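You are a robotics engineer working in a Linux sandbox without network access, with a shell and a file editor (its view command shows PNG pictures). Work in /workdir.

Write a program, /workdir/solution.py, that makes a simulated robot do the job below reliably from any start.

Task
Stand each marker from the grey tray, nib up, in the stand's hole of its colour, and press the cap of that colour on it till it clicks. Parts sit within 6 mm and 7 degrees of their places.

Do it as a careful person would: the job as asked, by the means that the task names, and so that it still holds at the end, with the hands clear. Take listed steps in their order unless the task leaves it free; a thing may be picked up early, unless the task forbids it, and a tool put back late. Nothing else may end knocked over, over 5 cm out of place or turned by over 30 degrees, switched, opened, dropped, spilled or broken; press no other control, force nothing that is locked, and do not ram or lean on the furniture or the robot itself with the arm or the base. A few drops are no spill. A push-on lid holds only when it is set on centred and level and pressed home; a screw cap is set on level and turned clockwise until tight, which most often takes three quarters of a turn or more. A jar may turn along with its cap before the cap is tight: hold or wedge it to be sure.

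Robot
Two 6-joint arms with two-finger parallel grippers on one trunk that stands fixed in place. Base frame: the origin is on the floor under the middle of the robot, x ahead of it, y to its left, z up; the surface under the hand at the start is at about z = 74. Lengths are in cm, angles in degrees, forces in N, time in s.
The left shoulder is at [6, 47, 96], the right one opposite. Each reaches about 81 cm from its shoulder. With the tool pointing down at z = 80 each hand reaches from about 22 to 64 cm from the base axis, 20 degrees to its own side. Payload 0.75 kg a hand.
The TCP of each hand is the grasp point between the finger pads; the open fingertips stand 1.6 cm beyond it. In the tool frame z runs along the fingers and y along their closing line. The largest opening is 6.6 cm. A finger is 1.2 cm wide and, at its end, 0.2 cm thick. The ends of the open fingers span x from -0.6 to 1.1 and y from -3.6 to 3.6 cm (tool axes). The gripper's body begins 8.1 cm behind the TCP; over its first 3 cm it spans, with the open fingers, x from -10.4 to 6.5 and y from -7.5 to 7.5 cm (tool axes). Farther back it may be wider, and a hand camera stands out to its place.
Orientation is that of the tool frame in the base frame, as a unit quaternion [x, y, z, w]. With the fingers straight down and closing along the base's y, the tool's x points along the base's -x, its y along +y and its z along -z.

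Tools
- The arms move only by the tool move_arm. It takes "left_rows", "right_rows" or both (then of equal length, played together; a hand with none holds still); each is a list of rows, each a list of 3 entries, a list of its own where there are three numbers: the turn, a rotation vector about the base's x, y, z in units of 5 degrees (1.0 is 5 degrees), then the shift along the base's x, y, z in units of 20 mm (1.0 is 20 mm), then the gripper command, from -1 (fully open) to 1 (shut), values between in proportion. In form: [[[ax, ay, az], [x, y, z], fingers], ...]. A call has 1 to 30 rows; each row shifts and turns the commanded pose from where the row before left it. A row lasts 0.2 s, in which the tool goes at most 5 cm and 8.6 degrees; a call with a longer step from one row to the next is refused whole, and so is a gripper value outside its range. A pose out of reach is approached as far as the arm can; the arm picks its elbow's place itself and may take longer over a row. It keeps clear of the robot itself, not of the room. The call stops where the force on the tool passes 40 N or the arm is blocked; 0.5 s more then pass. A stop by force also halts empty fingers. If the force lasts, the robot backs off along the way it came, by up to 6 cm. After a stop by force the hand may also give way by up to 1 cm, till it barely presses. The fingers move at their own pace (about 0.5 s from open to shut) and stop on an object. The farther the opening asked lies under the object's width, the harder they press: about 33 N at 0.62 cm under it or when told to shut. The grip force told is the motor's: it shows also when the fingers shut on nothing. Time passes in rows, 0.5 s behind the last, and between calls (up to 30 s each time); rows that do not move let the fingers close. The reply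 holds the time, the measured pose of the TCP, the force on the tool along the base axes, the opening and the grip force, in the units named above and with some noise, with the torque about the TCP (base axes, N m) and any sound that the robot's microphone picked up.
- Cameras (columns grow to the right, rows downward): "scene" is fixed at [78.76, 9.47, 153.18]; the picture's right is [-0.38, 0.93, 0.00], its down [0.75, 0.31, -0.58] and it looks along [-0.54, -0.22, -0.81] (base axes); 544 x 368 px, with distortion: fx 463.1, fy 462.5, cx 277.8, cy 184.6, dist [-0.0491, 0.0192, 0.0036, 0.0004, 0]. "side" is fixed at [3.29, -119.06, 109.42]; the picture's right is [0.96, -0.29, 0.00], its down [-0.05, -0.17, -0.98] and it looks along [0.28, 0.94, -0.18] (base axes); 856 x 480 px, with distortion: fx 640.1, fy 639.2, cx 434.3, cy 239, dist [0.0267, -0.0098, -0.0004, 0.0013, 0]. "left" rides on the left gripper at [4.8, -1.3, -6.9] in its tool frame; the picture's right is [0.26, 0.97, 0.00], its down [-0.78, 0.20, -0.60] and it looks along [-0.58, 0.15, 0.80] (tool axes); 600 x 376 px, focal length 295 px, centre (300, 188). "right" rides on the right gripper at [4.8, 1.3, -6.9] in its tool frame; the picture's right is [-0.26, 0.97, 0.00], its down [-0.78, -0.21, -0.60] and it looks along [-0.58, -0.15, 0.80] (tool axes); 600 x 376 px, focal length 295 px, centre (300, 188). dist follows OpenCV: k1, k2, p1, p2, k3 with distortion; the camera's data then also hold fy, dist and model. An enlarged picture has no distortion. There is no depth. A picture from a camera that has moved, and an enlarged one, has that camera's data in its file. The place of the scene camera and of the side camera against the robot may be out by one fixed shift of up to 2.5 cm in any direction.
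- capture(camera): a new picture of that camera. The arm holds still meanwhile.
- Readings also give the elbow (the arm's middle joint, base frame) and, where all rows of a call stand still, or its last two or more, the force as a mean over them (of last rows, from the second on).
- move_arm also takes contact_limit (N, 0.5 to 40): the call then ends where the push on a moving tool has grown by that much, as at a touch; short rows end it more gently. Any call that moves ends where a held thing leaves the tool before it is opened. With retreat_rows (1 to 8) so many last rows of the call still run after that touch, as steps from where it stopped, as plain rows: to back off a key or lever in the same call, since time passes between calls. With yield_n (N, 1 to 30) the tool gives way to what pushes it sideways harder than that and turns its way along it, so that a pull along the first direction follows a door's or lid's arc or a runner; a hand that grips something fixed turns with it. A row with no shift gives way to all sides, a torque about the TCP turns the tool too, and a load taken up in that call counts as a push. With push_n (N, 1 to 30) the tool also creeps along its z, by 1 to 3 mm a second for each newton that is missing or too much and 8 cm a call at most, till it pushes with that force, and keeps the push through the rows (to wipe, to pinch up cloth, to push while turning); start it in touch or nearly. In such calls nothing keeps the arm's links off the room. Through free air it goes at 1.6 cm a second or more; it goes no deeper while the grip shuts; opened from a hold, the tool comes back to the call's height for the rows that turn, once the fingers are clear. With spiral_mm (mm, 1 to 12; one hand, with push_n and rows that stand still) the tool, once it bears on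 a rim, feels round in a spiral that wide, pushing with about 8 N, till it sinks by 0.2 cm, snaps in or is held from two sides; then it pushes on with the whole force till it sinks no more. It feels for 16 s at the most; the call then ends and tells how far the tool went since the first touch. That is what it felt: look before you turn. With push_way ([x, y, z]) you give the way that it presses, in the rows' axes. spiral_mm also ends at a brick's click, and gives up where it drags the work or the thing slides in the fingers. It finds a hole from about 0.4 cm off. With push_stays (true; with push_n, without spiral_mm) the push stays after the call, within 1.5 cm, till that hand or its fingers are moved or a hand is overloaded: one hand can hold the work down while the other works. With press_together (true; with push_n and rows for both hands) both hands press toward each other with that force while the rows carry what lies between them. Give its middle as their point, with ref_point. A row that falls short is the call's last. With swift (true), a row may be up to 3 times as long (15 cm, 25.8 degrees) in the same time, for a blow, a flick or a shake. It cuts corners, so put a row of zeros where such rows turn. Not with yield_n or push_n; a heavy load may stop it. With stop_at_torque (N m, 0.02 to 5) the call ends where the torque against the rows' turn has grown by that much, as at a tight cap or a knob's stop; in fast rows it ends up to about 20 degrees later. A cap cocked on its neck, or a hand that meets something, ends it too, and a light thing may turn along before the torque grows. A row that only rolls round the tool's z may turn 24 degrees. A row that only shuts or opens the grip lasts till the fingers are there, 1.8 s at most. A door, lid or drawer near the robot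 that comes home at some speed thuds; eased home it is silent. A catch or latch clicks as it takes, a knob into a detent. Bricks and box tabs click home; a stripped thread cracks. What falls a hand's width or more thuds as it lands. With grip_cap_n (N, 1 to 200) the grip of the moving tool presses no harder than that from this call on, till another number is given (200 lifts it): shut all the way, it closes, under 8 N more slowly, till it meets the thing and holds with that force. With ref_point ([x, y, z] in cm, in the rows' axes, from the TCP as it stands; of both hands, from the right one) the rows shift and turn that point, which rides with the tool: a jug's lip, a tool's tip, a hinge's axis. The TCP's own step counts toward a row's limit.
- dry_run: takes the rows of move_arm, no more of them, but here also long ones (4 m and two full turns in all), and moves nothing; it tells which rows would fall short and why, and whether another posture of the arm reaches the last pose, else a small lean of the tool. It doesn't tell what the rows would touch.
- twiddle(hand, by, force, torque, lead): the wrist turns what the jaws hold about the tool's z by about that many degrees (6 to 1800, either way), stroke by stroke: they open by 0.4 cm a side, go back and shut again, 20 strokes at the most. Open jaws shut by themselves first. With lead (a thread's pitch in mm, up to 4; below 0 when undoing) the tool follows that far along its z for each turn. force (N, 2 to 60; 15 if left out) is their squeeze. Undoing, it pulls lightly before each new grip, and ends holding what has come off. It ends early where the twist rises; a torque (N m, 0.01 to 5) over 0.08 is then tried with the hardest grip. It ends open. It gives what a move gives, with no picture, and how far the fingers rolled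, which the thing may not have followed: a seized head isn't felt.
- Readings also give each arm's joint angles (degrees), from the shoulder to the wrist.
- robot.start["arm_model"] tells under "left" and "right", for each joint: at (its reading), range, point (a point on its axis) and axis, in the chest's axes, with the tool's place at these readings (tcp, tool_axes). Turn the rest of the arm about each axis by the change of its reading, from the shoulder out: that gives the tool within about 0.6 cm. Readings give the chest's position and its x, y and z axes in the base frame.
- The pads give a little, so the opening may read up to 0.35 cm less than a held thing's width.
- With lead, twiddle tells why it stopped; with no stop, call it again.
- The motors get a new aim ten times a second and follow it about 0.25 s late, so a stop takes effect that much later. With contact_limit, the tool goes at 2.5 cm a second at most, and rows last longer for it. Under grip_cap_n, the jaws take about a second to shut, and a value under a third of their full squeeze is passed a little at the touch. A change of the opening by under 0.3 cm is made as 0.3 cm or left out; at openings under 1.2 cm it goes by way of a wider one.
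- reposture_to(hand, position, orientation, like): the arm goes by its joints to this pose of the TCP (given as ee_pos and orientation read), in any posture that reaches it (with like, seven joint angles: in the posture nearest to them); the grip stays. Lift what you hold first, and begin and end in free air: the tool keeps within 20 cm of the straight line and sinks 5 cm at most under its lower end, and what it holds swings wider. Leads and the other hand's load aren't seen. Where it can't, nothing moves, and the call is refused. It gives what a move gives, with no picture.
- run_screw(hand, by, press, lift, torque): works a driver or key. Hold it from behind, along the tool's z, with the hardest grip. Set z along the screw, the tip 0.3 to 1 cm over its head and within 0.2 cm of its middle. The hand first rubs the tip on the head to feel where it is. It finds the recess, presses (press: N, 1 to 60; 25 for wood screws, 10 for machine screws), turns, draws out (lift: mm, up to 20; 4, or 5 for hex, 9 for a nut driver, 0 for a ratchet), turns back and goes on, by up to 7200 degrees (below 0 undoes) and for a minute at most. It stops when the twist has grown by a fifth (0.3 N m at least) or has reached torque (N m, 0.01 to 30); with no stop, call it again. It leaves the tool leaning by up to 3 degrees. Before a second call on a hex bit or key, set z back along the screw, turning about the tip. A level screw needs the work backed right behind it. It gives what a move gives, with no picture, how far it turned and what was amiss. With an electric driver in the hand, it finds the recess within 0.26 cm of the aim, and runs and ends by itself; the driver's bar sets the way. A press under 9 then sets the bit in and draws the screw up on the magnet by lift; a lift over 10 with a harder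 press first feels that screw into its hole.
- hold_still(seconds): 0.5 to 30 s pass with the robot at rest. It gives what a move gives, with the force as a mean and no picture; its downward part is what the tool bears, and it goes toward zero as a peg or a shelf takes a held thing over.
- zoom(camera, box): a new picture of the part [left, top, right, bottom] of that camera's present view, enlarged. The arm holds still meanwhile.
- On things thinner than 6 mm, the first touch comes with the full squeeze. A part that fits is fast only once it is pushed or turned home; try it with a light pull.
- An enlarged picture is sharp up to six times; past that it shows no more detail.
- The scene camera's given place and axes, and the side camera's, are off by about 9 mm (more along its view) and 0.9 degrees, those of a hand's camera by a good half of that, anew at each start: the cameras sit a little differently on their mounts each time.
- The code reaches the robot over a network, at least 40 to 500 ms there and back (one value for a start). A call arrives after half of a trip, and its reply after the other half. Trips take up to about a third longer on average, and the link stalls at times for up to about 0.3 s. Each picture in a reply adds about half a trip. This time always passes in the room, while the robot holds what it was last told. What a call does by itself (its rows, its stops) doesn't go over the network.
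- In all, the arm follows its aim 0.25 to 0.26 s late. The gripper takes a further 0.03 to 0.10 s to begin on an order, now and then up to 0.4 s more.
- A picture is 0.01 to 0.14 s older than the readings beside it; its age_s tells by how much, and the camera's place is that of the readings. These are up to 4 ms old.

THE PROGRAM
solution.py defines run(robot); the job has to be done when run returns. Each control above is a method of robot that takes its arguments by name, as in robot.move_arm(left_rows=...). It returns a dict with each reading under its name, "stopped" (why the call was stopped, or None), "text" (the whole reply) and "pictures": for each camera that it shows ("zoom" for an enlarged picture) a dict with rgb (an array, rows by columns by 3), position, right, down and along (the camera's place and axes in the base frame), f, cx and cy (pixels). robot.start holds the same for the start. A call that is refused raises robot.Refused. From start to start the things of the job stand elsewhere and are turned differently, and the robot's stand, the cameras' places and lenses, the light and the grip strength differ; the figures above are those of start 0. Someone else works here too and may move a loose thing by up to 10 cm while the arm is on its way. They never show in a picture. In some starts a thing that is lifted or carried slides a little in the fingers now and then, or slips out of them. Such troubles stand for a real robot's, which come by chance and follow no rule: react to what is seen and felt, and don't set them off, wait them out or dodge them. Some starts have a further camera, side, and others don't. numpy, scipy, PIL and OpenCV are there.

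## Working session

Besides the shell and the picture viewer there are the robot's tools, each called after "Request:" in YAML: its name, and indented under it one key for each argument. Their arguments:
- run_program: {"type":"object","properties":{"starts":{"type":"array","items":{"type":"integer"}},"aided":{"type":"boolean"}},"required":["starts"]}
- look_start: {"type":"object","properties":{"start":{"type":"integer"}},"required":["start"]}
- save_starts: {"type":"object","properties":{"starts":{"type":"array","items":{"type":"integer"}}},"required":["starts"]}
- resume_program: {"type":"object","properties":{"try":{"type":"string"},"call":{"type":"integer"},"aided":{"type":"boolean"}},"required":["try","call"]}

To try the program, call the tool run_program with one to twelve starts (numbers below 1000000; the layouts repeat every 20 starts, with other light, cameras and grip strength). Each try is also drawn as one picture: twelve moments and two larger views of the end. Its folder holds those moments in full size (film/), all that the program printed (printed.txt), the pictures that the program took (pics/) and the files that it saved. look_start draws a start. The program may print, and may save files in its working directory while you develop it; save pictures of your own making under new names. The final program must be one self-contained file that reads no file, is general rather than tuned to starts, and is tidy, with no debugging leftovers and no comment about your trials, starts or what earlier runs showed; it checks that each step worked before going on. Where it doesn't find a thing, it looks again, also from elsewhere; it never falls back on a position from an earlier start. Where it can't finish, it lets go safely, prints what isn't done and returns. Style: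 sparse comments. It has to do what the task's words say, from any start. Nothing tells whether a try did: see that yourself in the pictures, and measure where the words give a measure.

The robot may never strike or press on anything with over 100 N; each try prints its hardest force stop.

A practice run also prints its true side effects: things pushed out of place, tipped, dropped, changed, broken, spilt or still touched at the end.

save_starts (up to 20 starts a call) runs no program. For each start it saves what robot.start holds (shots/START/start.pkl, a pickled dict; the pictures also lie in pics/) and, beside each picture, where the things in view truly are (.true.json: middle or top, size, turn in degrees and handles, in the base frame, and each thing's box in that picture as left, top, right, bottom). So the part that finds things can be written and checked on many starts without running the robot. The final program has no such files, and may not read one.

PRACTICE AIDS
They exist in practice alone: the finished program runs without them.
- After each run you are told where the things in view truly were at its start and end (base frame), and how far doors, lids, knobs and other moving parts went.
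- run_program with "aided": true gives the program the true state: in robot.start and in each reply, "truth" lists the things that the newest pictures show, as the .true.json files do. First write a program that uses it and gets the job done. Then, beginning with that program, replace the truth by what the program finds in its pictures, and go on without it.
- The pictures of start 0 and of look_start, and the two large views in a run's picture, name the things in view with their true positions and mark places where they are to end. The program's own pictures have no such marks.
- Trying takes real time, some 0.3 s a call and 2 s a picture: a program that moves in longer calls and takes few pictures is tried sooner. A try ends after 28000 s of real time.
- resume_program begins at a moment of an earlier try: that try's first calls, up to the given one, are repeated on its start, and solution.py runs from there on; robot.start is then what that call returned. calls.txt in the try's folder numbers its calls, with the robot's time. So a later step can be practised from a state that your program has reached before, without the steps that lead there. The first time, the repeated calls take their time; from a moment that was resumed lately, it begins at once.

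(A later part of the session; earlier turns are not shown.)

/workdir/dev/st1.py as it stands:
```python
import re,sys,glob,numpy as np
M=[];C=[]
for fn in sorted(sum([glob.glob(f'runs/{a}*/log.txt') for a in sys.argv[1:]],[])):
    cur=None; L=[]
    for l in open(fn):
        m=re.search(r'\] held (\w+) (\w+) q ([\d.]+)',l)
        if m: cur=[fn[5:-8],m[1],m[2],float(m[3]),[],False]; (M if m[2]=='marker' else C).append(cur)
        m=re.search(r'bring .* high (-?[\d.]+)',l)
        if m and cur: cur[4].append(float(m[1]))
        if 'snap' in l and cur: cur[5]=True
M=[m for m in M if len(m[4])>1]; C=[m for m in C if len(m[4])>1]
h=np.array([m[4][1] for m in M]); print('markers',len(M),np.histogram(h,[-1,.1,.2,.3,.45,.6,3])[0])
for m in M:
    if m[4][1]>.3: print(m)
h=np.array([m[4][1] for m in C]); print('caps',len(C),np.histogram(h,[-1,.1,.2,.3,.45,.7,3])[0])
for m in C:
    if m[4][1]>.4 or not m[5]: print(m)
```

Request:
run_program:
  starts: [12,13,15,16,17,18,19,25,26]
  aided: true

```text
start 12: the program ran to its end; ended at 1713 s after 665 calls; force stops 0; side effects: none; picture: runs/012_start12/film.png
truly, at the start (base frame, cm): yellow sketch marker middle [42.2, 12.5, 75.1], turned -90.0 degrees; pink sketch marker middle [42.2, -15.5, 75.1], turned -90.0 degrees; purple sketch marker middle [42.2, 21.5, 75.1], turned -90.0 degrees; orange sketch marker middle [42.2, -24.5, 75.1], turned -90.0 degrees; black whiteboard marker middle [41.5, 17.0, 75.2], turned -90.0 degrees; blue whiteboard marker middle [41.5, -29.0, 75.2], turned -90.0 degrees; red whiteboard marker middle [41.5, 26.0, 75.2], turned -90.0 degrees; green whiteboard marker middle [41.5, -20.0, 75.2], turned -90.0 degrees; black cap middle [31.7, -6.6, 74.8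], turned 134.0 degrees; blue cap middle [49.6, 17.3, 75.2], turned 40.0 degrees; red cap middle [41.7, 4.2, 75.2], turned 0.0 degrees; green cap middle [42.5, -10.4, 75.2], turned 53.0 degrees; yellow cap middle [33.2, -33.6, 74.7], turned -14.0 degrees; pink cap middle [40.1, 9.4, 75.1], turned 57.0 degrees; purple cap middle [31.9, 15.0, 74.7], turned 96.0 degrees; orange cap middle [42.7, -2.5, 75.1], turned 163.0 degrees
truly, at the end (base frame, cm): yellow sketch marker middle [47.2, 5.7, 81.5], turned -104.0 degrees; pink sketch marker middle [47.2, 0.9, 81.5], turned -70.0 degrees; purple sketch marker middle [47.2, -3.8, 81.5], turned -111.0 degrees; orange sketch marker middle [47.3, -8.5, 81.5], turned -76.0 degrees; black whiteboard marker middle [51.9, 5.8, 82.4], turned -109.0 degrees; blue whiteboard marker middle [51.9, 1.0, 82.4], turned -76.0 degrees; red whiteboard marker middle [51.9, -3.8, 82.4], turned -115.0 degrees; green whiteboard marker middle [51.9, -8.7, 82.4], turned -75.0 degrees; black cap middle [51.9, 5.8, 87.4], turned -162.0 degrees; blue cap middle [51.9, 1.0, 87.4], turned 166.0 degrees; red cap middle [51.9, -3.8, 87.4], turned 154.0 degrees; green cap middle [51.9, -8.7, 87.4], turned -167.0 degrees; yellow cap middle [47.2, 5.7, 87.4], turned -165.0 degrees; pink cap middle [47.2, 0.9, 87.4], turned -176.0 degrees; purple cap middle [47.3, -3.8, 87.4], turned 165.0 degrees; orange cap middle [47.3, -8.5, 87.4], turned -164.0 degrees
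[385] the purple cap does not show in the hand
[484] the pink cap is not where it was
[665] All markers stand in their holes with their caps on.

start 13: the program ran to its end; ended at 1480 s after 560 calls; force stops 0; side effects: none; picture: runs/012_start13/film.png
truly, at the start (base frame, cm): yellow sketch marker middle [42.2, 17.5, 75.1], turned -90.0 degrees; pink sketch marker middle [42.2, -10.5, 75.1], turned -90.0 degrees; purple sketch marker middle [42.2, 26.5, 75.1], turned -90.0 degrees; orange sketch marker middle [42.2, -19.5, 75.1], turned -90.0 degrees; black whiteboard marker middle [41.5, 22.0, 75.2], turned -90.0 degrees; blue whiteboard marker middle [41.5, -24.0, 75.2], turned -90.0 degrees; red whiteboard marker middle [41.5, 31.0, 75.2], turned -90.0 degrees; green whiteboard marker middle [41.5, -15.0, 75.2], turned -90.0 degrees; black cap middle [51.1, -16.2, 75.2], turned 98.0 degrees; blue cap middle [35.7, 9.1, 75.2], turned -46.0 degrees; red cap middle [39.4, -3.5, 75.2], turned 38.0 degrees; green cap middle [41.0, 11.0, 76.1], turned 90.0 degrees; yellow cap middle [32.5, -29.6, 74.7], turned 29.0 degrees; pink cap middle [49.9, -26.2, 75.1], turned -175.0 degrees; purple cap middle [45.5, 36.2, 74.7], turned -173.0 degrees; orange cap middle [40.7, -0.3, 75.1], turned -45.0 degrees
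truly, at the end (base frame, cm): yellow sketch marker middle [47.4, 10.5, 81.5], turned -108.0 degrees; pink sketch marker middle [47.6, 5.8, 81.5], turned -67.0 degrees; purple sketch marker middle [47.3, 0.8, 81.5], turned -107.0 degrees; orange sketch marker middle [47.4, -3.8, 81.5], turned -80.0 degrees; black whiteboard marker middle [52.1, 10.6, 82.4], turned -105.0 degrees; blue whiteboard marker middle [52.0, 5.7, 82.4], turned -78.0 degrees; red whiteboard marker middle [52.1, 1.0, 82.4], turned -107.0 degrees; green whiteboard marker middle [52.1, -3.9, 82.4], turned -76.0 degrees; black cap middle [52.1, 10.6, 87.4], turned -155.0 degrees; blue cap middle [52.0, 5.7, 87.4], turned 161.0 degrees; red cap middle [52.1, 1.0, 87.4], turned -147.0 degrees; green cap middle [52.1, -3.9, 87.4], turned 36.0 degrees; yellow cap middle [47.4, 10.5, 87.4], turned -159.0 degrees; pink cap middle [47.6, 5.8, 87.4], turned 172.0 degrees; purple cap middle [47.4, 0.8, 87.4], turned 157.0 degrees; orange cap middle [47.4, -3.8, 87.4], turned 146.0 degrees
[560] All markers stand in their holes with their caps on.

start 15: the program ran to its end; ended at 1400 s after 623 calls; force stops 0; side effects: none; picture: runs/012_start15/film.png
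truly, at the start (base frame, cm): yellow sketch marker middle [42.2, 7.5, 75.1], turned -90.0 degrees; pink sketch marker middle [42.2, -20.5, 75.1], turned -90.0 degrees; purple sketch marker middle [42.2, 16.5, 75.1], turned -90.0 degrees; orange sketch marker middle [42.2, -29.5, 75.1], turned -90.0 degrees; black whiteboard marker middle [41.5, 12.0, 75.2], turned -90.0 degrees; blue whiteboard marker middle [41.5, -34.0, 75.2], turned -90.0 degrees; red whiteboard marker middle [41.5, 21.0, 75.2], turned -90.0 degrees; green whiteboard marker middle [41.5, -25.0, 75.2], turned -90.0 degrees; black cap middle [31.8, -16.3, 74.8], turned 94.0 degrees; blue cap middle [50.7, -25.6, 75.2], turned 20.0 degrees; red cap middle [32.2, -4.0, 74.8], turned -76.0 degrees; green cap middle [35.6, -2.4, 75.2], turned -147.0 degrees; yellow cap middle [51.0, -29.0, 75.1], turned -114.0 degrees; pink cap middle [32.0, -25.8, 74.7], turned 72.0 degrees; purple cap middle [39.1, -14.0, 75.1], turned -126.0 degrees; orange cap middle [32.0, 13.0, 74.7], turned 73.0 degrees
truly, at the end (base frame, cm): yellow sketch marker middle [47.3, 0.6, 81.5], turned -104.0 degrees; pink sketch marker middle [47.3, -4.0, 81.5], turned -82.0 degrees; purple sketch marker middle [47.3, -8.7, 81.5], turned -125.0 degrees; orange sketch marker middle [47.3, -13.6, 81.5], turned -89.0 degrees; black whiteboard marker middle [51.9, 0.7, 82.4], turned -114.0 degrees; blue whiteboard marker middle [52.0, -4.0, 82.4], turned -75.0 degrees; red whiteboard marker middle [51.9, -8.9, 82.4], turned -127.0 degrees; green whiteboard marker middle [52.0, -13.6, 82.4], turned -76.0 degrees; black cap middle [51.9, 0.7, 87.4], turned -159.0 degrees; blue cap middle [52.0, -4.0, 87.4], turned -166.0 degrees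; red cap middle [51.9, -8.9, 87.4], turned -166.0 degrees; green cap middle [52.0, -13.6, 87.4], turned -176.0 degrees; yellow cap middle [47.3, 0.6, 87.4], turned -165.0 degrees; pink cap middle [47.4, -3.9, 87.4], turned -162.0 degrees; purple cap middle [47.3, -8.8, 87.4], turned -161.0 degrees; orange cap middle [47.3, -13.6, 87.4], turned 160.0 degrees
[260] the fingers missed the green cap
[623] All markers stand in their holes with their caps on.

start 16: the program ran to its end; ended at 1478 s after 650 calls; force stops 0; side effects: none; picture: runs/012_start16/film.png
truly, at the start (base frame, cm): yellow sketch marker middle [37.2, 12.5, 75.1], turned -90.0 degrees; pink sketch marker middle [37.2, -15.5, 75.1], turned -90.0 degrees; purple sketch marker middle [37.2, 21.5, 75.1], turned -90.0 degrees; orange sketch marker middle [37.2, -24.5, 75.1], turned -90.0 degrees; black whiteboard marker middle [36.5, 17.0, 75.2], turned -90.0 degrees; blue whiteboard marker middle [36.5, -29.0, 75.2], turned -90.0 degrees; red whiteboard marker middle [36.5, 26.0, 75.2], turned -90.0 degrees; green whiteboard marker middle [36.5, -20.0, 75.2], turned -90.0 degrees; black cap middle [27.2, 14.6, 74.8], turned -108.0 degrees; blue cap middle [46.3, -19.6, 75.2], turned 177.0 degrees; red cap middle [34.4, -34.1, 74.8], turned 176.0 degrees; green cap middle [36.3, -1.2, 75.2], turned -23.0 degrees; yellow cap middle [26.8, -10.1, 74.7], turned -73.0 degrees; pink cap middle [32.8, -4.0, 75.1], turned 82.0 degrees; purple cap middle [31.5, 6.0, 75.9], turned 90.0 degrees; orange cap middle [37.9, 2.1, 75.1], turned -56.0 degrees
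truly, at the end (base frame, cm): yellow sketch marker middle [42.3, 5.7, 81.5], turned -104.0 degrees; pink sketch marker middle [42.4, 0.9, 81.5], turned -75.0 degrees; purple sketch marker middle [42.5, -4.0, 81.5], turned -104.0 degrees; orange sketch marker middle [42.3, -8.6, 81.5], turned -77.0 degrees; black whiteboard marker middle [47.1, 5.7, 82.4], turned -104.0 degrees; blue whiteboard marker middle [47.0, 1.0, 82.4], turned -74.0 degrees; red whiteboard marker middle [47.0, -3.9, 82.4], turned -114.0 degrees; green whiteboard marker middle [46.9, -8.7, 82.4], turned -74.0 degrees; black cap middle [47.1, 5.7, 87.4], turned 154.0 degrees; blue cap middle [47.0, 1.0, 87.4], turned -165.0 degrees; red cap middle [47.0, -3.9, 87.4], turned -165.0 degrees; green cap middle [46.9, -8.7, 87.4], turned -161.0 degrees; yellow cap middle [42.4, 5.7, 87.4], turned -163.0 degrees; pink cap middle [42.4, 1.0, 87.4], turned -163.0 degrees; purple cap middle [42.5, -4.0, 87.4], turned 77.0 degrees; orange cap middle [42.3, -8.6, 87.4], turned 57.0 degrees
[650] All markers stand in their holes with their caps on.

start 17: the program ran to its end; ended at 1922 s after 758 calls; force stops 0; side effects: none; picture: runs/012_start17/film.png
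truly, at the start (base frame, cm): yellow sketch marker middle [42.2, 17.5, 75.1], turned -90.0 degrees; pink sketch marker middle [42.2, -10.5, 75.1], turned -90.0 degrees; purple sketch marker middle [42.2, 26.5, 75.1], turned -90.0 degrees; orange sketch marker middle [42.2, -19.5, 75.1], turned -90.0 degrees; black whiteboard marker middle [41.5, 22.0, 75.2], turned -90.0 degrees; blue whiteboard marker middle [41.5, -24.0, 75.2], turned -90.0 degrees; red whiteboard marker middle [41.5, 31.0, 75.2], turned -90.0 degrees; green whiteboard marker middle [41.5, -15.0, 75.2], turned -90.0 degrees; black cap middle [33.2, -29.7, 74.8], turned 127.0 degrees; blue cap middle [32.1, 3.8, 74.8], turned 85.0 degrees; red cap middle [31.9, 13.1, 74.8], turned 67.0 degrees; green cap middle [35.9, 36.3, 74.8], turned -7.0 degrees; yellow cap middle [32.6, 20.9, 74.7], turned -87.0 degrees; pink cap middle [41.0, -4.0, 75.9], turned 90.0 degrees; purple cap middle [32.2, -1.2, 74.7], turned 172.0 degrees; orange cap middle [34.8, -7.0, 75.1], turned -86.0 degrees
truly, at the end (base frame, cm): yellow sketch marker middle [47.3, 10.7, 81.5], turned -102.0 degrees; pink sketch marker middle [47.3, 5.8, 81.5], turned -67.0 degrees; purple sketch marker middle [47.4, 1.0, 81.5], turned -103.0 degrees; orange sketch marker middle [47.4, -3.8, 81.5], turned -72.0 degrees; black whiteboard marker middle [51.9, 10.6, 82.4], turned -106.0 degrees; blue whiteboard marker middle [51.9, 5.8, 82.4], turned -66.0 degrees; red whiteboard marker middle [52.0, 1.0, 82.4], turned -102.0 degrees; green whiteboard marker middle [52.0, -3.8, 82.4], turned -74.0 degrees; black cap middle [51.9, 10.6, 87.4], turned -155.0 degrees; blue cap middle [51.9, 5.8, 87.4], turned 168.0 degrees; red cap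 middle [52.0, 1.0, 87.4], turned -168.0 degrees; green cap middle [52.0, -3.8, 87.4], turned 161.0 degrees; yellow cap middle [47.3, 10.7, 87.4], turned 160.0 degrees; pink cap middle [47.3, 5.8, 87.4], turned 115.0 degrees; purple cap middle [47.4, 1.0, 87.4], turned -141.0 degrees; orange cap middle [47.4, -3.8, 87.4], turned -145.0 degrees
[464] no steady view of the pink cap
[511] no steady view of the pink cap
[605] the fingers missed the orange cap
[758] All markers stand in their holes with their caps on.

start 18: the program ran to its end; ended at 1325 s after 593 calls; force stops 0; side effects: none; picture: runs/012_start18/film.png
truly, at the start (base frame, cm): yellow sketch marker middle [42.2, 12.5, 75.1], turned -90.0 degrees; pink sketch marker middle [42.2, -15.5, 75.1], turned -90.0 degrees; purple sketch marker middle [42.2, 21.5, 75.1], turned -90.0 degrees; orange sketch marker middle [42.2, -24.5, 75.1], turned -90.0 degrees; black whiteboard marker middle [41.5, 17.0, 75.2], turned -90.0 degrees; blue whiteboard marker middle [41.5, -29.0, 75.2], turned -90.0 degrees; red whiteboard marker middle [41.5, 26.0, 75.2], turned -90.0 degrees; green whiteboard marker middle [41.5, -20.0, 75.2], turned -90.0 degrees; black cap middle [33.9, -34.3, 74.8], turned 158.0 degrees; blue cap middle [37.5, -10.4, 75.2], turned 77.0 degrees; red cap middle [32.1, -18.3, 74.8], turned 90.0 degrees; green cap middle [31.5, 5.1, 74.8], turned 162.0 degrees; yellow cap middle [37.4, -7.3, 75.1], turned 4.0 degrees; pink cap middle [39.1, 4.9, 75.1], turned -96.0 degrees; purple cap middle [32.3, -23.8, 74.7], turned -112.0 degrees; orange cap middle [35.3, 9.0, 75.1], turned 83.0 degrees
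truly, at the end (base frame, cm): yellow sketch marker middle [47.2, 5.6, 81.5], turned -103.0 degrees; pink sketch marker middle [47.2, 0.9, 81.5], turned -77.0 degrees; purple sketch marker middle [47.2, -4.0, 81.5], turned -115.0 degrees; orange sketch marker middle [47.3, -8.7, 81.5], turned -74.0 degrees; black whiteboard marker middle [51.9, 5.6, 82.4], turned -107.0 degrees; blue whiteboard marker middle [52.0, 0.8, 82.4], turned -76.0 degrees; red whiteboard marker middle [51.9, -3.9, 82.4], turned -114.0 degrees; green whiteboard marker middle [52.0, -8.8, 82.4], turned -78.0 degrees; black cap middle [51.9, 5.6, 87.4], turned -157.0 degrees; blue cap middle [52.0, 0.8, 87.4], turned -161.0 degrees; red cap middle [51.9, -3.9, 87.4], turned -161.0 degrees; green cap middle [52.0, -8.8, 87.4], turned 45.0 degrees; yellow cap middle [47.3, 5.6, 87.4], turned 169.0 degrees; pink cap middle [47.3, 0.9, 87.4], turned 166.0 degrees; purple cap middle [47.2, -4.0, 87.4], turned -172.0 degrees; orange cap middle [47.3, -8.7, 87.4], turned 154.0 degrees
[593] All markers stand in their holes with their caps on.

start 19: the program ran to its end; ended at 1319 s after 606 calls; force stops 0; side effects: none; picture: runs/012_start19/film.png
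truly, at the start (base frame, cm): yellow sketch marker middle [37.2, 7.5, 75.1], turned -90.0 degrees; pink sketch marker middle [37.2, -20.5, 75.1], turned -90.0 degrees; purple sketch marker middle [37.2, 16.5, 75.1], turned -90.0 degrees; orange sketch marker middle [37.2, -29.5, 75.1], turned -90.0 degrees; black whiteboard marker middle [36.5, 12.0, 75.2], turned -90.0 degrees; blue whiteboard marker middle [36.5, -34.0, 75.2], turned -90.0 degrees; red whiteboard marker middle [36.5, 21.0, 75.2], turned -90.0 degrees; green whiteboard marker middle [36.5, -25.0, 75.2], turned -90.0 degrees; black cap middle [36.8, -2.8, 75.2], turned -66.0 degrees; blue cap middle [30.1, 4.3, 75.2], turned -100.0 degrees; red cap middle [31.5, -38.4, 74.8], turned 180.0 degrees; green cap middle [26.8, 13.0, 74.8], turned 89.0 degrees; yellow cap middle [33.6, -12.4, 75.1], turned -151.0 degrees; pink cap middle [27.1, -7.8, 74.7], turned 71.0 degrees; purple cap middle [30.6, -17.1, 75.1], turned -74.0 degrees; orange cap middle [46.1, 13.9, 75.1], turned 102.0 degrees
truly, at the end (base frame, cm): yellow sketch marker middle [42.3, 0.7, 81.5], turned -102.0 degrees; pink sketch marker middle [42.4, -4.1, 81.5], turned -80.0 degrees; purple sketch marker middle [42.2, -8.9, 81.5], turned -127.0 degrees; orange sketch marker middle [42.3, -13.6, 81.5], turned -88.0 degrees; black whiteboard marker middle [47.0, 0.7, 82.4], turned -107.0 degrees; blue whiteboard marker middle [47.0, -4.0, 82.4], turned -77.0 degrees; red whiteboard marker middle [46.9, -8.8, 82.4], turned -115.0 degrees; green whiteboard marker middle [46.9, -13.7, 82.4], turned -89.0 degrees; black cap middle [47.0, 0.7, 87.4], turned -177.0 degrees; blue cap middle [47.0, -4.0, 87.4], turned -159.0 degrees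; red cap middle [46.9, -8.8, 87.4], turned -167.0 degrees; green cap middle [46.9, -13.7, 87.4], turned 176.0 degrees; yellow cap middle [42.3, 0.7, 87.4], turned -163.0 degrees; pink cap middle [42.4, -4.1, 87.4], turned -162.0 degrees; purple cap middle [42.3, -8.9, 87.4], turned -147.0 degrees; orange cap middle [42.3, -13.6, 87.4], turned 156.0 degrees
[606] All markers stand in their holes with their caps on.

start 25: the program ran to its end; ended at 1440 s after 626 calls; force stops 0; side effects: none; picture: runs/012_start25/film.png
truly, at the start (base frame, cm): yellow sketch marker middle [37.2, 7.5, 75.1], turned -90.0 degrees; pink sketch marker middle [37.2, -20.5, 75.1], turned -90.0 degrees; purple sketch marker middle [37.2, 16.5, 75.1], turned -90.0 degrees; orange sketch marker middle [37.2, -29.5, 75.1], turned -90.0 degrees; black whiteboard marker middle [36.5, 12.0, 75.2], turned -90.0 degrees; blue whiteboard marker middle [36.5, -34.0, 75.2], turned -90.0 degrees; red whiteboard marker middle [36.5, 21.0, 75.2], turned -90.0 degrees; green whiteboard marker middle [36.5, -25.0, 75.2], turned -90.0 degrees; black cap middle [34.3, -16.8, 75.2], turned -175.0 degrees; blue cap middle [27.3, 3.0, 74.8], turned -178.0 degrees; red cap middle [26.9, -36.4, 74.8], turned -58.0 degrees; green cap middle [27.5, -9.3, 74.8], turned 88.0 degrees; yellow cap middle [46.0, -18.3, 75.1], turned 7.0 degrees; pink cap middle [27.3, 6.3, 74.7], turned 88.0 degrees; purple cap middle [29.1, 26.2, 74.7], turned -179.0 degrees; orange cap middle [46.3, -23.4, 75.1], turned 38.0 degrees
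truly, at the end (base frame, cm): yellow sketch marker middle [42.4, 0.7, 81.5], turned -110.0 degrees; pink sketch marker middle [42.3, -4.0, 81.5], turned -82.0 degrees; purple sketch marker middle [42.3, -8.7, 81.5], turned -130.0 degrees; orange sketch marker middle [42.3, -13.6, 81.5], turned -89.0 degrees; black whiteboard marker middle [47.0, 0.8, 82.4], turned -102.0 degrees; blue whiteboard marker middle [46.9, -4.1, 82.4], turned -75.0 degrees; red whiteboard marker middle [47.0, -8.8, 82.4], turned -123.0 degrees; green whiteboard marker middle [47.0, -13.6, 82.4], turned -84.0 degrees; black cap middle [47.0, 0.8, 87.4], turned -165.0 degrees; blue cap middle [46.9, -4.1, 87.4], turned -172.0 degrees; red cap middle [47.0, -8.8, 87.4], turned -169.0 degrees; green cap middle [47.0, -13.6, 87.4], turned -164.0 degrees; yellow cap middle [42.4, 0.6, 87.4], turned -151.0 degrees; pink cap middle [42.4, -4.0, 87.4], turned -143.0 degrees; purple cap middle [42.3, -8.7, 87.4], turned 120.0 degrees; orange cap middle [42.4, -13.6, 87.4], turned -69.0 degrees
[513] the orange cap is not where it was
[626] All markers stand in their holes with their caps on.

start 26: the program ran to its end; ended at 1457 s after 655 calls; force stops 0; side effects: none; picture: runs/012_start26/film.png
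truly, at the start (base frame, cm): yellow sketch marker middle [47.2, 7.5, 75.1], turned -90.0 degrees; pink sketch marker middle [47.2, -20.5, 75.1], turned -90.0 degrees; purple sketch marker middle [47.2, 16.5, 75.1], turned -90.0 degrees; orange sketch marker middle [47.2, -29.5, 75.1], turned -90.0 degrees; black whiteboard marker middle [46.5, 12.0, 75.2], turned -90.0 degrees; blue whiteboard marker middle [46.5, -34.0, 75.2], turned -90.0 degrees; red whiteboard marker middle [46.5, 21.0, 75.2], turned -90.0 degrees; green whiteboard marker middle [46.5, -25.0, 75.2], turned -90.0 degrees; black cap middle [46.5, 3.6, 75.2], turned -130.0 degrees; blue cap middle [56.1, 6.6, 75.2], turned -159.0 degrees; red cap middle [36.9, -2.6, 74.8], turned 70.0 degrees; green cap middle [36.0, 17.2, 74.8], turned 20.0 degrees; yellow cap middle [42.1, -12.9, 75.1], turned 132.0 degrees; pink cap middle [37.7, -10.8, 74.7], turned -95.0 degrees; purple cap middle [42.7, 4.6, 75.1], turned 77.0 degrees; orange cap middle [56.1, -18.7, 75.1], turned 125.0 degrees
truly, at the end (base frame, cm): yellow sketch marker middle [52.2, 0.7, 81.5], turned -112.0 degrees; pink sketch marker middle [52.2, -4.1, 81.5], turned -74.0 degrees; purple sketch marker middle [52.2, -8.9, 81.5], turned -124.0 degrees; orange sketch marker middle [52.2, -13.7, 81.5], turned -87.0 degrees; black whiteboard marker middle [56.8, 0.7, 82.4], turned -112.0 degrees; blue whiteboard marker middle [56.9, -4.1, 82.4], turned -73.0 degrees; red whiteboard marker middle [57.0, -8.8, 82.4], turned -127.0 degrees; green whiteboard marker middle [56.9, -13.7, 82.4], turned -74.0 degrees; black cap middle [56.8, 0.7, 87.4], turned -163.0 degrees; blue cap middle [56.9, -4.1, 87.4], turned 156.0 degrees;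 red cap middle [57.0, -8.8, 87.4], turned -174.0 degrees; green cap middle [56.9, -13.7, 87.4], turned -161.0 degrees; yellow cap middle [52.2, 0.7, 87.4], turned -166.0 degrees; pink cap middle [52.3, -4.1, 87.4], turned -163.0 degrees; purple cap middle [52.3, -8.9, 87.4], turned 155.0 degrees; orange cap middle [52.2, -13.7, 87.4], turned -146.0 degrees
[655] All markers stand in their holes with their caps on.
```

```bash
cd /workdir; cat > dev/lg.sh <<'EOF'
#!/bin/bash
grep -v "survey [a-z]* [mc]\|   F \[\|\] ! \|survey views" runs/$1/log.txt | awk -F'[][ ]' -v a=$2 -v b=$3 '($2>=a && $2<=b)' | cut -c1-${4:-175}
EOF
chmod +x dev/lg.sh; dev/lg.sh 012_start12 368 430; echo; dev/lg.sh 012_start12 470 520; echo; dev/lg.sh 012_start15 245 300; echo; dev/lg.sh 012_start17 440 470;  dev/lg.sh 012_start17 535 550;  dev/lg.sh 012_start17 588 640; echo;  dev/lg.sh 012_start25 490 545; python3 dev/st1.py 012
```

```text
[372 977s] near purple cap q 0.89 c [31.9  15.13 74.64] yaw 99 tilt 89.9 | err [-0.    0.13 -0.06] tyaw 96.0 ttilt 91 cert 0.29 m 0.29
[372 977s] > take purple cap left cost 0.2 gap 0.46 open 2.26 c [ 0.4  -0.37  1.03] tilt 10 q [ -48.   29.  115.  -11.   28. -138.]
[378 990s] < take 1.32
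[383 1007s] stand [-0.01 -0.02  0.   -0.  ]
[385 1007s] held purple cap q 0.30 c [47.73 -3.77 91.39] yaw -107 tilt 0.6 | err [0.43 0.13 0.19] tyaw 166.0 ttilt 1 slid [-0.01  0.03  0.15] [-0.02 -0.05  0.11]
[385 1007s] PRINT the purple cap does not show in the hand
[386 1011s] > put_down purple cap
[393 1035s] < put_down 
[393 1035s] > survey 
[422 1106s] near purple cap q 0.85 c [49.68 17.81 74.93] yaw 60 tilt 89.3 | err [ 0.08  0.21 -0.17] tyaw 56.0 ttilt 91 cert 0.47 m 0.17
[422 1106s] > take purple cap left cost 0.5 gap 0.36 open 2.56 c [0.4 0.  1.1] tilt 20 q [-26.  51.  71. -22.  62. -74.]

[470 1220s] < bring [47.51  1.13 77.67] high -0.00
[471 1222s] < bring [47.51  1.13 75.22] high 0.02
[471 1222s] > let_go 1.34 [46.78  0.81 82.47] [  62.   51.   84. -108.   46.  135.]
[475 1226s] standing pink marker q 0.83 c [47.53  1.15 81.49] yaw 3 tilt 0.5 | err [ 0.13  0.25 -0.01] tyaw -70.0 ttilt 0 off [ 0.03  0.02 -0.03]
[481 1248s] near-bad pink cap NONE [36.0, 8.8, 75.1]
[481 1248s] > look_aside pink cap
[484 1258s] near-bad pink cap NONE [36.0, 8.8, 75.1]
[484 1258s] < look_aside False
[484 1258s] PRINT the pink cap is not where it was
[489 1273s] standing pink cap q 0.19 c [46.75  1.73 86.55] yaw 142 tilt 5.6 | err [10.75 -7.07 11.45] tyaw -46.0 ttilt 91 off [-0.76  0.6  -0.85]
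[489 1273s] < inspect_goal pink cap inf
[489 1273s] > survey 
[516 1332s] near pink cap q 0.92 c [36.07  8.94 74.99] yaw 41 tilt 89.3 | err [ 0.07  0.14 -0.11] tyaw -46.0 ttilt 91 cert 0.28 m 0.26
[516 1332s] > take pink cap left cost 0.7 gap 0.29 open 2.56 c [0.82 0.   1.25] tilt 20 q [-43.  44.  84. -23.  56. -70.]

[245 578s] near green cap q 0.60 c [35.18 -2.51 75.  ] yaw -147 tilt 90.1 | err [-0.42 -0.11 -0.2 ] tyaw -149.0 ttilt 91 cert 0.41 m 0.14
[250 596s] near green cap q 0.95 c [35.4  -2.04 75.09] yaw -146 tilt 89.6 | err [-0.2   0.36 -0.11] tyaw -149.0 ttilt 91 cert 0.65 m 0.25
[250 596s] > take green cap right cost 3.0 gap 0.04 open 4.50 c [0.85 0.   1.08] end q [ 47.  49.  76.  35.  54. -98.]
[254 604s] settle 1 [0.24 0.14 0.47] 0.89
[255 605s] settle 1 [0.2  0.14 0.48] 0.8
[256 607s] settle 1 [0.2  0.13 0.47] 0.8
[257 608s] settle 1 [0.21 0.15 0.47] 0.86
[258 610s] settle 1 [0.21 0.12 0.45] 1.33
[260 613s] PRINT the fingers missed the green cap
[260 613s] > survey 
[290 682s] near green cap q 0.75 c [35.62 -2.08 75.11] yaw -145 tilt 90.1 | err [ 0.02  0.32 -0.09] tyaw -91.0 ttilt 91 cert 0.86 m 0.22
[290 682s] > take green cap right cost 0.8 gap 0.25 open 2.68 c [-0.45  0.    1.02] tilt 20 q [  63.   45.   83.  -27.   42. -134.]
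[295 691s] < take 1.49
[300 711s] stand [ 0.01 -0.    0.   -0.01]

[440 1091s] standing pink marker q 0.72 c [47.47  6.51 81.68] yaw -91 tilt 0.2 | err [0.17 0.61 0.18] tyaw -68.0 ttilt 0 off [-0.12  0.02 -0.02]
[446 1115s] near pink cap q 0.94 c [41.38 -3.27 76.11] yaw -109 tilt 1.0 | err [0.38 0.73 0.21] tyaw 90.0 ttilt 0 cert 0.26 m 0.24
[449 1128s] near pink cap q 0.95 c [41.45 -3.52 76.11] yaw 178 tilt 0.9 | err [0.45 0.48 0.21] tyaw 90.0 ttilt 0 cert 0.50 m 0.24
[452 1140s] near pink cap q 0.95 c [41.36 -3.29 76.11] yaw -108 tilt 1.0 | err [0.36 0.71 0.21] tyaw 90.0 ttilt 0 cert 0.75 m 0.25
[455 1153s] near pink cap q 0.95 c [41.46 -3.54 76.12] yaw -179 tilt 0.8 | err [0.46 0.46 0.22] tyaw 90.0 ttilt 0 cert 0.98 m 0.23
[458 1166s] near pink cap q 0.95 c [41.38 -3.28 76.1 ] yaw -100 tilt 1.1 | err [0.38 0.72 0.2 ] tyaw 90.0 ttilt 0 cert 1.24 m 0.26
[461 1178s] near pink cap q 0.95 c [41.46 -3.52 76.11] yaw 178 tilt 1.0 | err [0.46 0.48 0.21] tyaw 90.0 ttilt 0 cert 1.47 m 0.23
[464 1191s] near pink cap q 0.94 c [41.37 -3.3  76.1 ] yaw -101 tilt 1.2 | err [0.37 0.7  0.2 ] tyaw 90.0 ttilt 0 cert 1.72 m 0.25
[464 1191s] PRINT no steady view of the pink cap
[464 1191s] > survey 
[540 1404s] near pink cap q 0.95 c [41.38 -3.29 76.11] yaw -106 tilt 0.9 | err [0.38 0.71 0.21] tyaw 90.0 ttilt 0 cert 3.73 m 0.26
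[543 1417s] near pink cap q 0.95 c [41.48 -3.5  76.11] yaw -180 tilt 0.8 | err [0.48 0.5  0.21] tyaw 90.0 ttilt 0 cert 3.97 m 0.24
[543 1417s] > take pink cap right cost 0.1 gap 0.56 open 2.56 c [0.4  0.   0.65] tilt 45 q [ 64.  49.  85. -66.  45. 113.]
[549 1429s] < take 1.3
[588 1517s] < bring [47.7  -3.12 75.4 ] high -0.21
[588 1517s] > let_go 1.31 [46.78 -3.38 82.31] [  59.   46.   95. -116.   46.  143.]
[592 1521s] standing orange marker q 0.75 c [47.63 -3.09 81.66] yaw -67 tilt 0.1 | err [0.23 0.61 0.16] tyaw -72.0 ttilt 0 off [-0.07  0.03 -0.04]
[597 1538s] near orange cap q 0.94 c [35.09 -6.69 75.24] yaw -81 tilt 89.9 | err [0.29 0.31 0.14] tyaw -77.0 ttilt 91 cert 0.32 m 0.27
[597 1538s] > take orange cap right cost 0.4 gap 0.38 open 2.26 c [-0.02  0.37  0.95] tilt 20 q [ 48.  38.  96.  27.  36. 108.]
[605 1559s] PRINT the fingers missed the orange cap
[605 1559s] > survey 
[634 1624s] near orange cap q 0.93 c [35.19 -6.81 75.2 ] yaw -90 tilt 89.5 | err [0.29 0.29 0.1 ] tyaw -3.0 ttilt 91 cert 0.57 m 0.24
[634 1624s] > take orange cap right cost 0.7 gap 0.27 open 2.26 c [0.4  0.37 1.1 ] tilt 20 q [ 49.  37.  99.  25.  32. 119.]
[640 1640s] < take 1.52

[491 1148s] < take 1.33
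[496 1164s] stand [-0.02  0.    0.    0.  ]
[498 1164s] held orange marker q 0.68 c [ 42.73 -13.58  87.12] yaw 102 tilt 0.8 | err [ 0.33 -0.08  0.12] tyaw -88.0 ttilt 0 slid [-0.12 -0.03 -0.05] [ 0.19 -0.17 -0.53]
[500 1168s] < bring [ 42.72 -13.71  79.49] high 0.07
[501 1171s] < bring [ 42.72 -13.71  77.79] high 0.15
[502 1173s] < bring [ 42.72 -13.71  75.34] high -0.00
[502 1173s] > let_go 1.33 [ 41.79 -13.72  82.4 ] [  62.   37.  117. -112.   58.  155.]
[506 1178s] standing orange marker q 0.72 c [ 42.68 -13.6   81.62] yaw -22 tilt 0.2 | err [0.28 0.   0.12] tyaw -88.0 ttilt 0 off [-0.03  0.11 -0.02]
[511 1195s] near-bad orange cap NONE [43.0, -30.0, 75.1]
[511 1195s] > look_aside orange cap
[513 1197s] near-bad orange cap NONE [43.0, -30.0, 75.1]
[513 1197s] < look_aside False
[513 1197s] PRINT the orange cap is not where it was
[518 1210s] standing orange cap q 0.19 c [ 42.45 -13.39  86.09] yaw 125 tilt 2.6 | err [-0.55 16.61 10.99] tyaw -47.0 ttilt 91 off [-0.27  0.33 -1.43]
[518 1210s] < inspect_goal orange cap inf
[518 1210s] > survey 
[545 1258s] near orange cap q 0.88 c [ 43.42 -30.03  75.13] yaw 43 tilt 90.3 | err [ 0.42 -0.03  0.03] tyaw -47.0 ttilt 91 cert 0.30 m 0.29
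[545 1258s] > take orange cap right cost 0.3 gap 0.43 open 2.56 c [0.4  0.   1.03] tilt 10 q [ 26.  38.  95.  -4.  57. -15.]
markers 73 [44 22  5  1  0  1]
['012_start13', 'blue', 'marker', 0.72, [0.04, 0.34, 0.05], False]
['012_start16', 'purple', 'marker', 0.67, [0.02, 0.77, -0.57], False]
caps 74 [55  9  5  3  2  0]
['012_start16', 'purple', 'cap', 0.71, [0.05, 0.59, 1.41, -1.07], False]
['012_start16', 'purple', 'cap', 0.71, [-0.06, 0.42, 0.03], True]
['012_start17', 'pink', 'cap', 0.78, [-0.07, 0.42, 0.21], True]
['012_start18', 'green', 'cap', 0.74, [0.0, 0.41, 0.24], True]
['012_start19', 'pink', 'cap', 0.73, [0.04, 0.56, 1.49, -1.25], False]
```

```bash
cd /workdir && ls && wc -l src/*.py && cat mk.sh && cat src/a_kin.py
```

```text
__pycache__
dev
mk.sh
mont.py
mt.py
pics
runs
shots
solution.py
src
start0
tr.py
view
  281 src/a_kin.py
  232 src/b_see.py
  116 src/c_parts.py
  221 src/d_plan.py
   93 src/e_find.py
  196 src/f_work.py
  368 src/g_job.py
 1507 total
#!/bin/bash
cat src/[a-z]_*.py "$@" > solution.py && python3 -m py_compile solution.py
"""Stands eight markers nib up in their stand and presses the caps on.

Both arms first calibrate themselves on the coloured rings of the stand. Markers and caps
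are then found by fitting their known shapes to the hand cameras' pictures. One arm works
while the other watches. Lengths are in cm, angles in radians.
"""
import itertools
from collections import namedtuple

import cv2
import numpy as np
from numpy import degrees as deg, radians as rad
from numpy.linalg import norm
from scipy.optimize import least_squares
from scipy.spatial.transform import Rotation

UP = np.array([0., 0., 1.])


def rot_y(a):
    c, s = np.cos(a), np.sin(a)
    return np.array([[c, 0, s], [0, 1, 0], [-s, 0, c]])


def rot_z(a):
    c, s = np.cos(a), np.sin(a)
    return np.array([[c, -s, 0], [s, c, 0], [0, 0, 1]])


def turn(v):
    return cv2.Rodrigues(np.array(v, float))[0]


def turn_of(R):
    return Rotation.from_matrix(R).as_rotvec()


def unit(v):
    return v / (norm(v, axis=-1, keepdims=True) + 1e-12)


def wrap(a):
    return (a + np.pi) % (2 * np.pi) - np.pi


def heading(v):
    return np.arctan2(v[1], v[0])


def level(a):
    return np.array([np.cos(a), np.sin(a), 0.])


def circle(n):
    a = np.arange(n) * 2 * np.pi / n
    return np.stack([np.cos(a), np.sin(a), 0 * a], 1)


def grid(*axes):
    return np.stack(np.meshgrid(*axes, indexing='ij'), -1)


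def soften(miss, scale):
    return scale * np.sign(miss) * np.sqrt(np.log1p((miss / scale) ** 2))


def tool_axes(azimuth, pitch, roll=0.):
    """The tool points along azimuth, pitch below the horizontal, with its camera underneath."""
    return rot_z(azimuth) @ rot_y(np.pi / 2 + pitch) @ rot_z(roll)


class Trouble(Exception):
    """A step did not work out."""


# ---------------------------------------------------------------- arms

UPPER_ARM, FOREARM, HAND, BEND = np.hypot(30, 6), 30., 19.97, np.arctan2(6, 30)
LOWEST = rad([-172, -100, 27, -171, 14, -171])
HIGHEST = rad([172, 67, 170, 171, 122, 171])
RESERVE = rad([2, 2, 9, 2, 3, 2])
FRICTION, LOAD_FRICTION = rad([.12, .2, .42, .2, .2, .25]), rad([0, .07, 0, 0, 0, 0])
SAG = rad([0, .135, .08, 1.2, .2, 0])
COMPLIANCE = rad([.22, .22, .2, 1.07, .46, 1.5])
JOINT_STEP, JOINT_SCATTER = rad([.03, .03, .04, .08, .06, .15]), rad([.07, .12, .18, .22, .16, .25])
OPEN = 6.6
# Sections of a finger: z, least and greatest x, and its inner and outer face counted from the opening.
FINGER = np.array([[1.55, -.15, .95, 0, .2], [0, -.65, 1.35, .1, .9], [-2, -1.5, 1.9, .3, 1.9],
                   [-5, -2.7, 3.1, .6, 2.9], [-7.7, -2.2, 2.2, .6, 2.9]])


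def finger_corners(width, side):
    return np.array([[(x, side * (width / 2 + y), z) for x, y in ((x0, y0), (x1, y0), (x1 - .45 * (y1 - y0), y1), (x0, y1))]
                     for z, x0, x1, y0, y1 in FINGER])


class Arm:
    """Joint-space control of one arm. All poses are true ones: readings plus calibration."""

    def __init__(self, robot, name):
        self.robot, self.name = robot, name
        self.side = 1 if name == 'left' else -1
        self.shoulder = np.array([6., 47. * self.side, 96.])
        self.offset = np.zeros(6)
        self.mount = np.zeros(6)
        self.opening = OPEN
        self.held = None
        self.other = None
        self.clicked = False
        self.read(robot.start)
        self.aim = self.reading
        self.read_camera(robot.start['pictures'][name])

    def frames(self, q):
        base = rot_z(q[0])
        elbow = self.shoulder + base @ rot_y(q[1] + BEND)[:, 2] * UPPER_ARM
        fore = base @ rot_y(q[1] + q[2])
        wrist = elbow + fore[:, 2] * FOREARM
        rolled = fore @ rot_z(q[3])
        R = rolled @ rot_y(q[4]) @ rot_z(q[5])
        axes = np.array([UP, base[:, 1], base[:, 1], fore[:, 2], rolled[:, 1], R[:, 2]])
        pivots = np.array([self.shoulder, self.shoulder, elbow, wrist, wrist, wrist])
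        return wrist + R[:, 2] * HAND, R, axes, pivots

    def pose(self, q=None):
        return self.frames(self.q if q is None else q)[:2]

    def jacobian(self, q, point=np.zeros(3)):
        p, R, axes, pivots = self.frames(q)
        return np.vstack([np.cross(axes, p + R @ point - pivots).T, axes.T])

    def solve(self, p, R, reserve=0):
        w = p - R[:, 2] * HAND - self.shoulder
        c = (w @ w - UPPER_ARM ** 2 - FOREARM ** 2) / (2 * UPPER_ARM * FOREARM)
        if abs(c) >= 1:
            return None
        b = np.arccos(c)
        lean = np.arctan2(norm(w[:2]), w[2]) - np.arctan2(FOREARM * np.sin(b), UPPER_ARM + FOREARM * c)
        M = (rot_z(heading(w)) @ rot_y(lean + b)).T @ R
        q = np.array([heading(w), lean - BEND, b + BEND, np.arctan2(M[1, 2], M[0, 2]),
                      np.arccos(np.clip(M[2, 2], -1, 1)), np.arctan2(M[2, 1], -M[2, 0])])
        return q if (q - self.offset > LOWEST - reserve).all() and (q - self.offset < HIGHEST + reserve).all() else None

    def load(self, q):
        p, R, axes, pivots = self.frames(q)
        elbow, wrist = pivots[2], pivots[3]
        torque = np.zeros(6)
        for last, centre, kg in ((1, (self.shoulder + elbow) / 2, .8), (2, .4 * elbow + .6 * wrist, .95),
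                                 (4, wrist + 8 * R[:, 2], .85)):
            torque[:last + 1] += (axes * np.cross(centre - pivots, UP)).sum(1)[:last + 1] * .098 * kg
        return torque

    @property
    def q(self):
        return self.reading + self.offset

    def read(self, reply):
        n, s = self.name, -self.side
        q = rad(np.delete(reply[n + '_joint angles'], 2)) * [s, 1, 1, s, 1, s]
        p, R = self.pose(q)
        miss = np.r_[reply[n + '_ee_pos'] - p, turn_of(Rotation.from_quat(reply[n + '_orientation']).as_matrix() @ R.T)]
        w = np.repeat([1 / .015, 1 / rad(.06)], 3)
        J = self.jacobian(q) * w[:, None]
        self.reading = q + np.linalg.solve(J.T @ J + np.eye(6) / rad(.05) ** 2, J.T @ (miss * w))
        self.width = reply[n + '_gripper_width']
        self.clicked |= any(sound in str(reply.get('heard')) for sound in ('snap', 'click'))

    def read_camera(self, picture):
        p, R = self.pose(self.reading)
        axes, place = camera_frame(picture)
        self.camera = R.T @ axes, R.T @ (place - p)
        self.lens = picture['f'], np.array([picture['cx'], picture['cy']]), np.array(picture['rgb'].shape[1::-1])
        self.tint = tint_of(picture['rgb'])

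    def camera_pose(self, p, R):
        axes, place = self.camera
        return R @ axes @ turn(self.mount[:3]), p + R @ (place + self.mount[3:])

    def view_pose(self, target, R, distance):
        """The joint angles that show the target above the fingers from that distance, or None."""
        axes, place = self.camera
        return self.solve(target - R @ (place + axes @ unit(np.array([0, -.3, 1])) * distance), R)

    def has_in_view(self, q, X):
        R, t = self.camera_pose(*self.pose(q))
        f, middle, _ = self.lens
        rays = (X - t) @ R
        return (np.abs(rays[:, :2]) * f < (middle - 20) * rays[:, 2:]).all()

    def follow(self, path, opening=None, rest=2, lead=1.):
        """Runs through joint positions, one to a row. Each joint is led by its friction and let go at the end."""
        if opening is not None:
            self.opening = opening
        last, way = self.q, np.zeros(6)
        aim = self.aim
        aims = [aim + SAG * self.load(last)]
        for q in path:
            moves = np.abs(q - last) > JOINT_STEP
            way, last = np.where(moves, np.sign(q - last), way), np.where(moves, q, last)
            aim, load = np.where(moves, q - self.offset, aim), self.load(q)
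            slack = lead * way * (FRICTION + LOAD_FRICTION * np.abs(load))
            aims.append(aim + SAG * load + slack)
        reply = self.send(aims + aims[-1:] * rest + [aim + SAG * self.load(last)])
        self.aim = self.reading if reply['stopped'] else aim + .5 * np.abs(way) * (self.reading - aim)
        return reply

    def send(self, aims):
        fingers = float(np.clip(1 - 2 * self.opening / OPEN, -1, 1))
        poses = [self.pose(q) for q in aims]
        rows = []
        for (p0, R0), (p1, R1) in zip(poses, poses[1:]):
            spin, shift = deg(turn_of(R1 @ R0.T)) / 5, (p1 - p0) / 2
            n = int(max(norm(spin) / 1.65, norm(shift) / 2.4)) + 1
            rows += [[(spin / n).tolist(), (shift / n).tolist(), fingers]] * n
        parts = -(-len(rows) // 30)
        for i in range(parts):
            part = rows[i * len(rows) // parts:(i + 1) * len(rows) // parts]
            reply = self.robot.move_arm(**{self.name + '_rows': part})
            self.read(reply)
            if reply['stopped']:
                break
        return reply

    def sweep(self, q0, q1, step=3.):
        n = int(max(norm(self.pose(q1)[0] - self.pose(q0)[0]) / step, norm(q1 - q0) / rad(2 * step))) + 2
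        return [q0 + (q1 - q0) * t * t * (3 - 2 * t) for t in np.arange(1, n + 1) / n]

    def line(self, p1, R1, step=1.):
        p0, R0 = self.pose()
        spin = turn_of(R1 @ R0.T)
        n = int(max(norm(p1 - p0) / step, norm(spin) / rad(4 * step))) + 1
        path = [self.solve(p0 + (p1 - p0) * t, turn(spin * t) @ R0, RESERVE) for t in np.arange(1, n + 1) / n]
        if any(q is None for q in path):
            raise Trouble('a pose is out of reach')
        return path

    def miss(self, p, R, point):
        """The shift of that point of the tool, and three times the turn, that are still wanted for a pose."""
        p0, R0 = self.pose()
        return np.r_[p + R @ point - p0 - R0 @ point, 3 * turn_of(R @ R0.T)]

    def settle(self, p, R, point, within, tries=7):
        """Corrects the pose until that point of the tool is in place, moving as few joints as will do."""
        for _ in range(tries):
            miss = self.miss(p, R, point)
            if norm(miss) < within:
                return
            J = self.jacobian(self.q, point) * np.repeat([1, 3], 3)[:, None]
            scatter = (JOINT_SCATTER * norm(J, axis=0)) ** 2
            steps = [np.linalg.lstsq(np.vstack([J * used, np.eye(6)]), np.r_[miss, np.zeros(6)], rcond=None)[0]
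                     for used in itertools.product((0, 1), repeat=6)]
            step = min(steps, key=lambda s: norm(J @ s - miss) ** 2 + (scatter @ (np.abs(s) > 1e-6) if s.any() else 9))
            self.follow([self.q + step], lead=.85)

    def press(self, point, most):
        """Pushes down with that point of the tool, harder and harder, till a click is heard."""
        aim, force = self.aim + SAG * self.load(self.q), 0
        give = COMPLIANCE * (self.jacobian(self.q, point)[:3].T @ -UP) / 100
        while force < most and not self.clicked:
            if self.send([aim + give * (force + more) for more in (0, 1.5, 3, 3)])['stopped']:
                self.aim = self.reading
                return
            force += 3
        self.send([aim + give * force * share for share in (1, .7, .3, 0, 0)])

    def grip(self, opening):
        return self.follow([], opening, rest=1)

    def look(self, at=None, span=None):
        """A picture from the hand's camera, enlarged to show span cm around a point if one is given."""
        if at is None:
            picture = self.robot.capture(camera=self.name)['pictures'][self.name]
            self.tint = tint_of(picture['rgb'])
            return View(picture, self)
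        R, t = self.camera_pose(*self.pose())
        f, middle, size = self.lens
        ray = (at - t) @ R
        half = size / 2 * np.clip(span * f / ray[2] / size[1], 1 / 5, 1)
        pixel = np.clip(ray[:2] / ray[2] * f + middle, half, size - half)
        box = np.round(np.r_[pixel - half, pixel + half]).astype(int).tolist()
        return View(self.robot.zoom(camera=self.name, box=box)['pictures']['zoom'], self)
```

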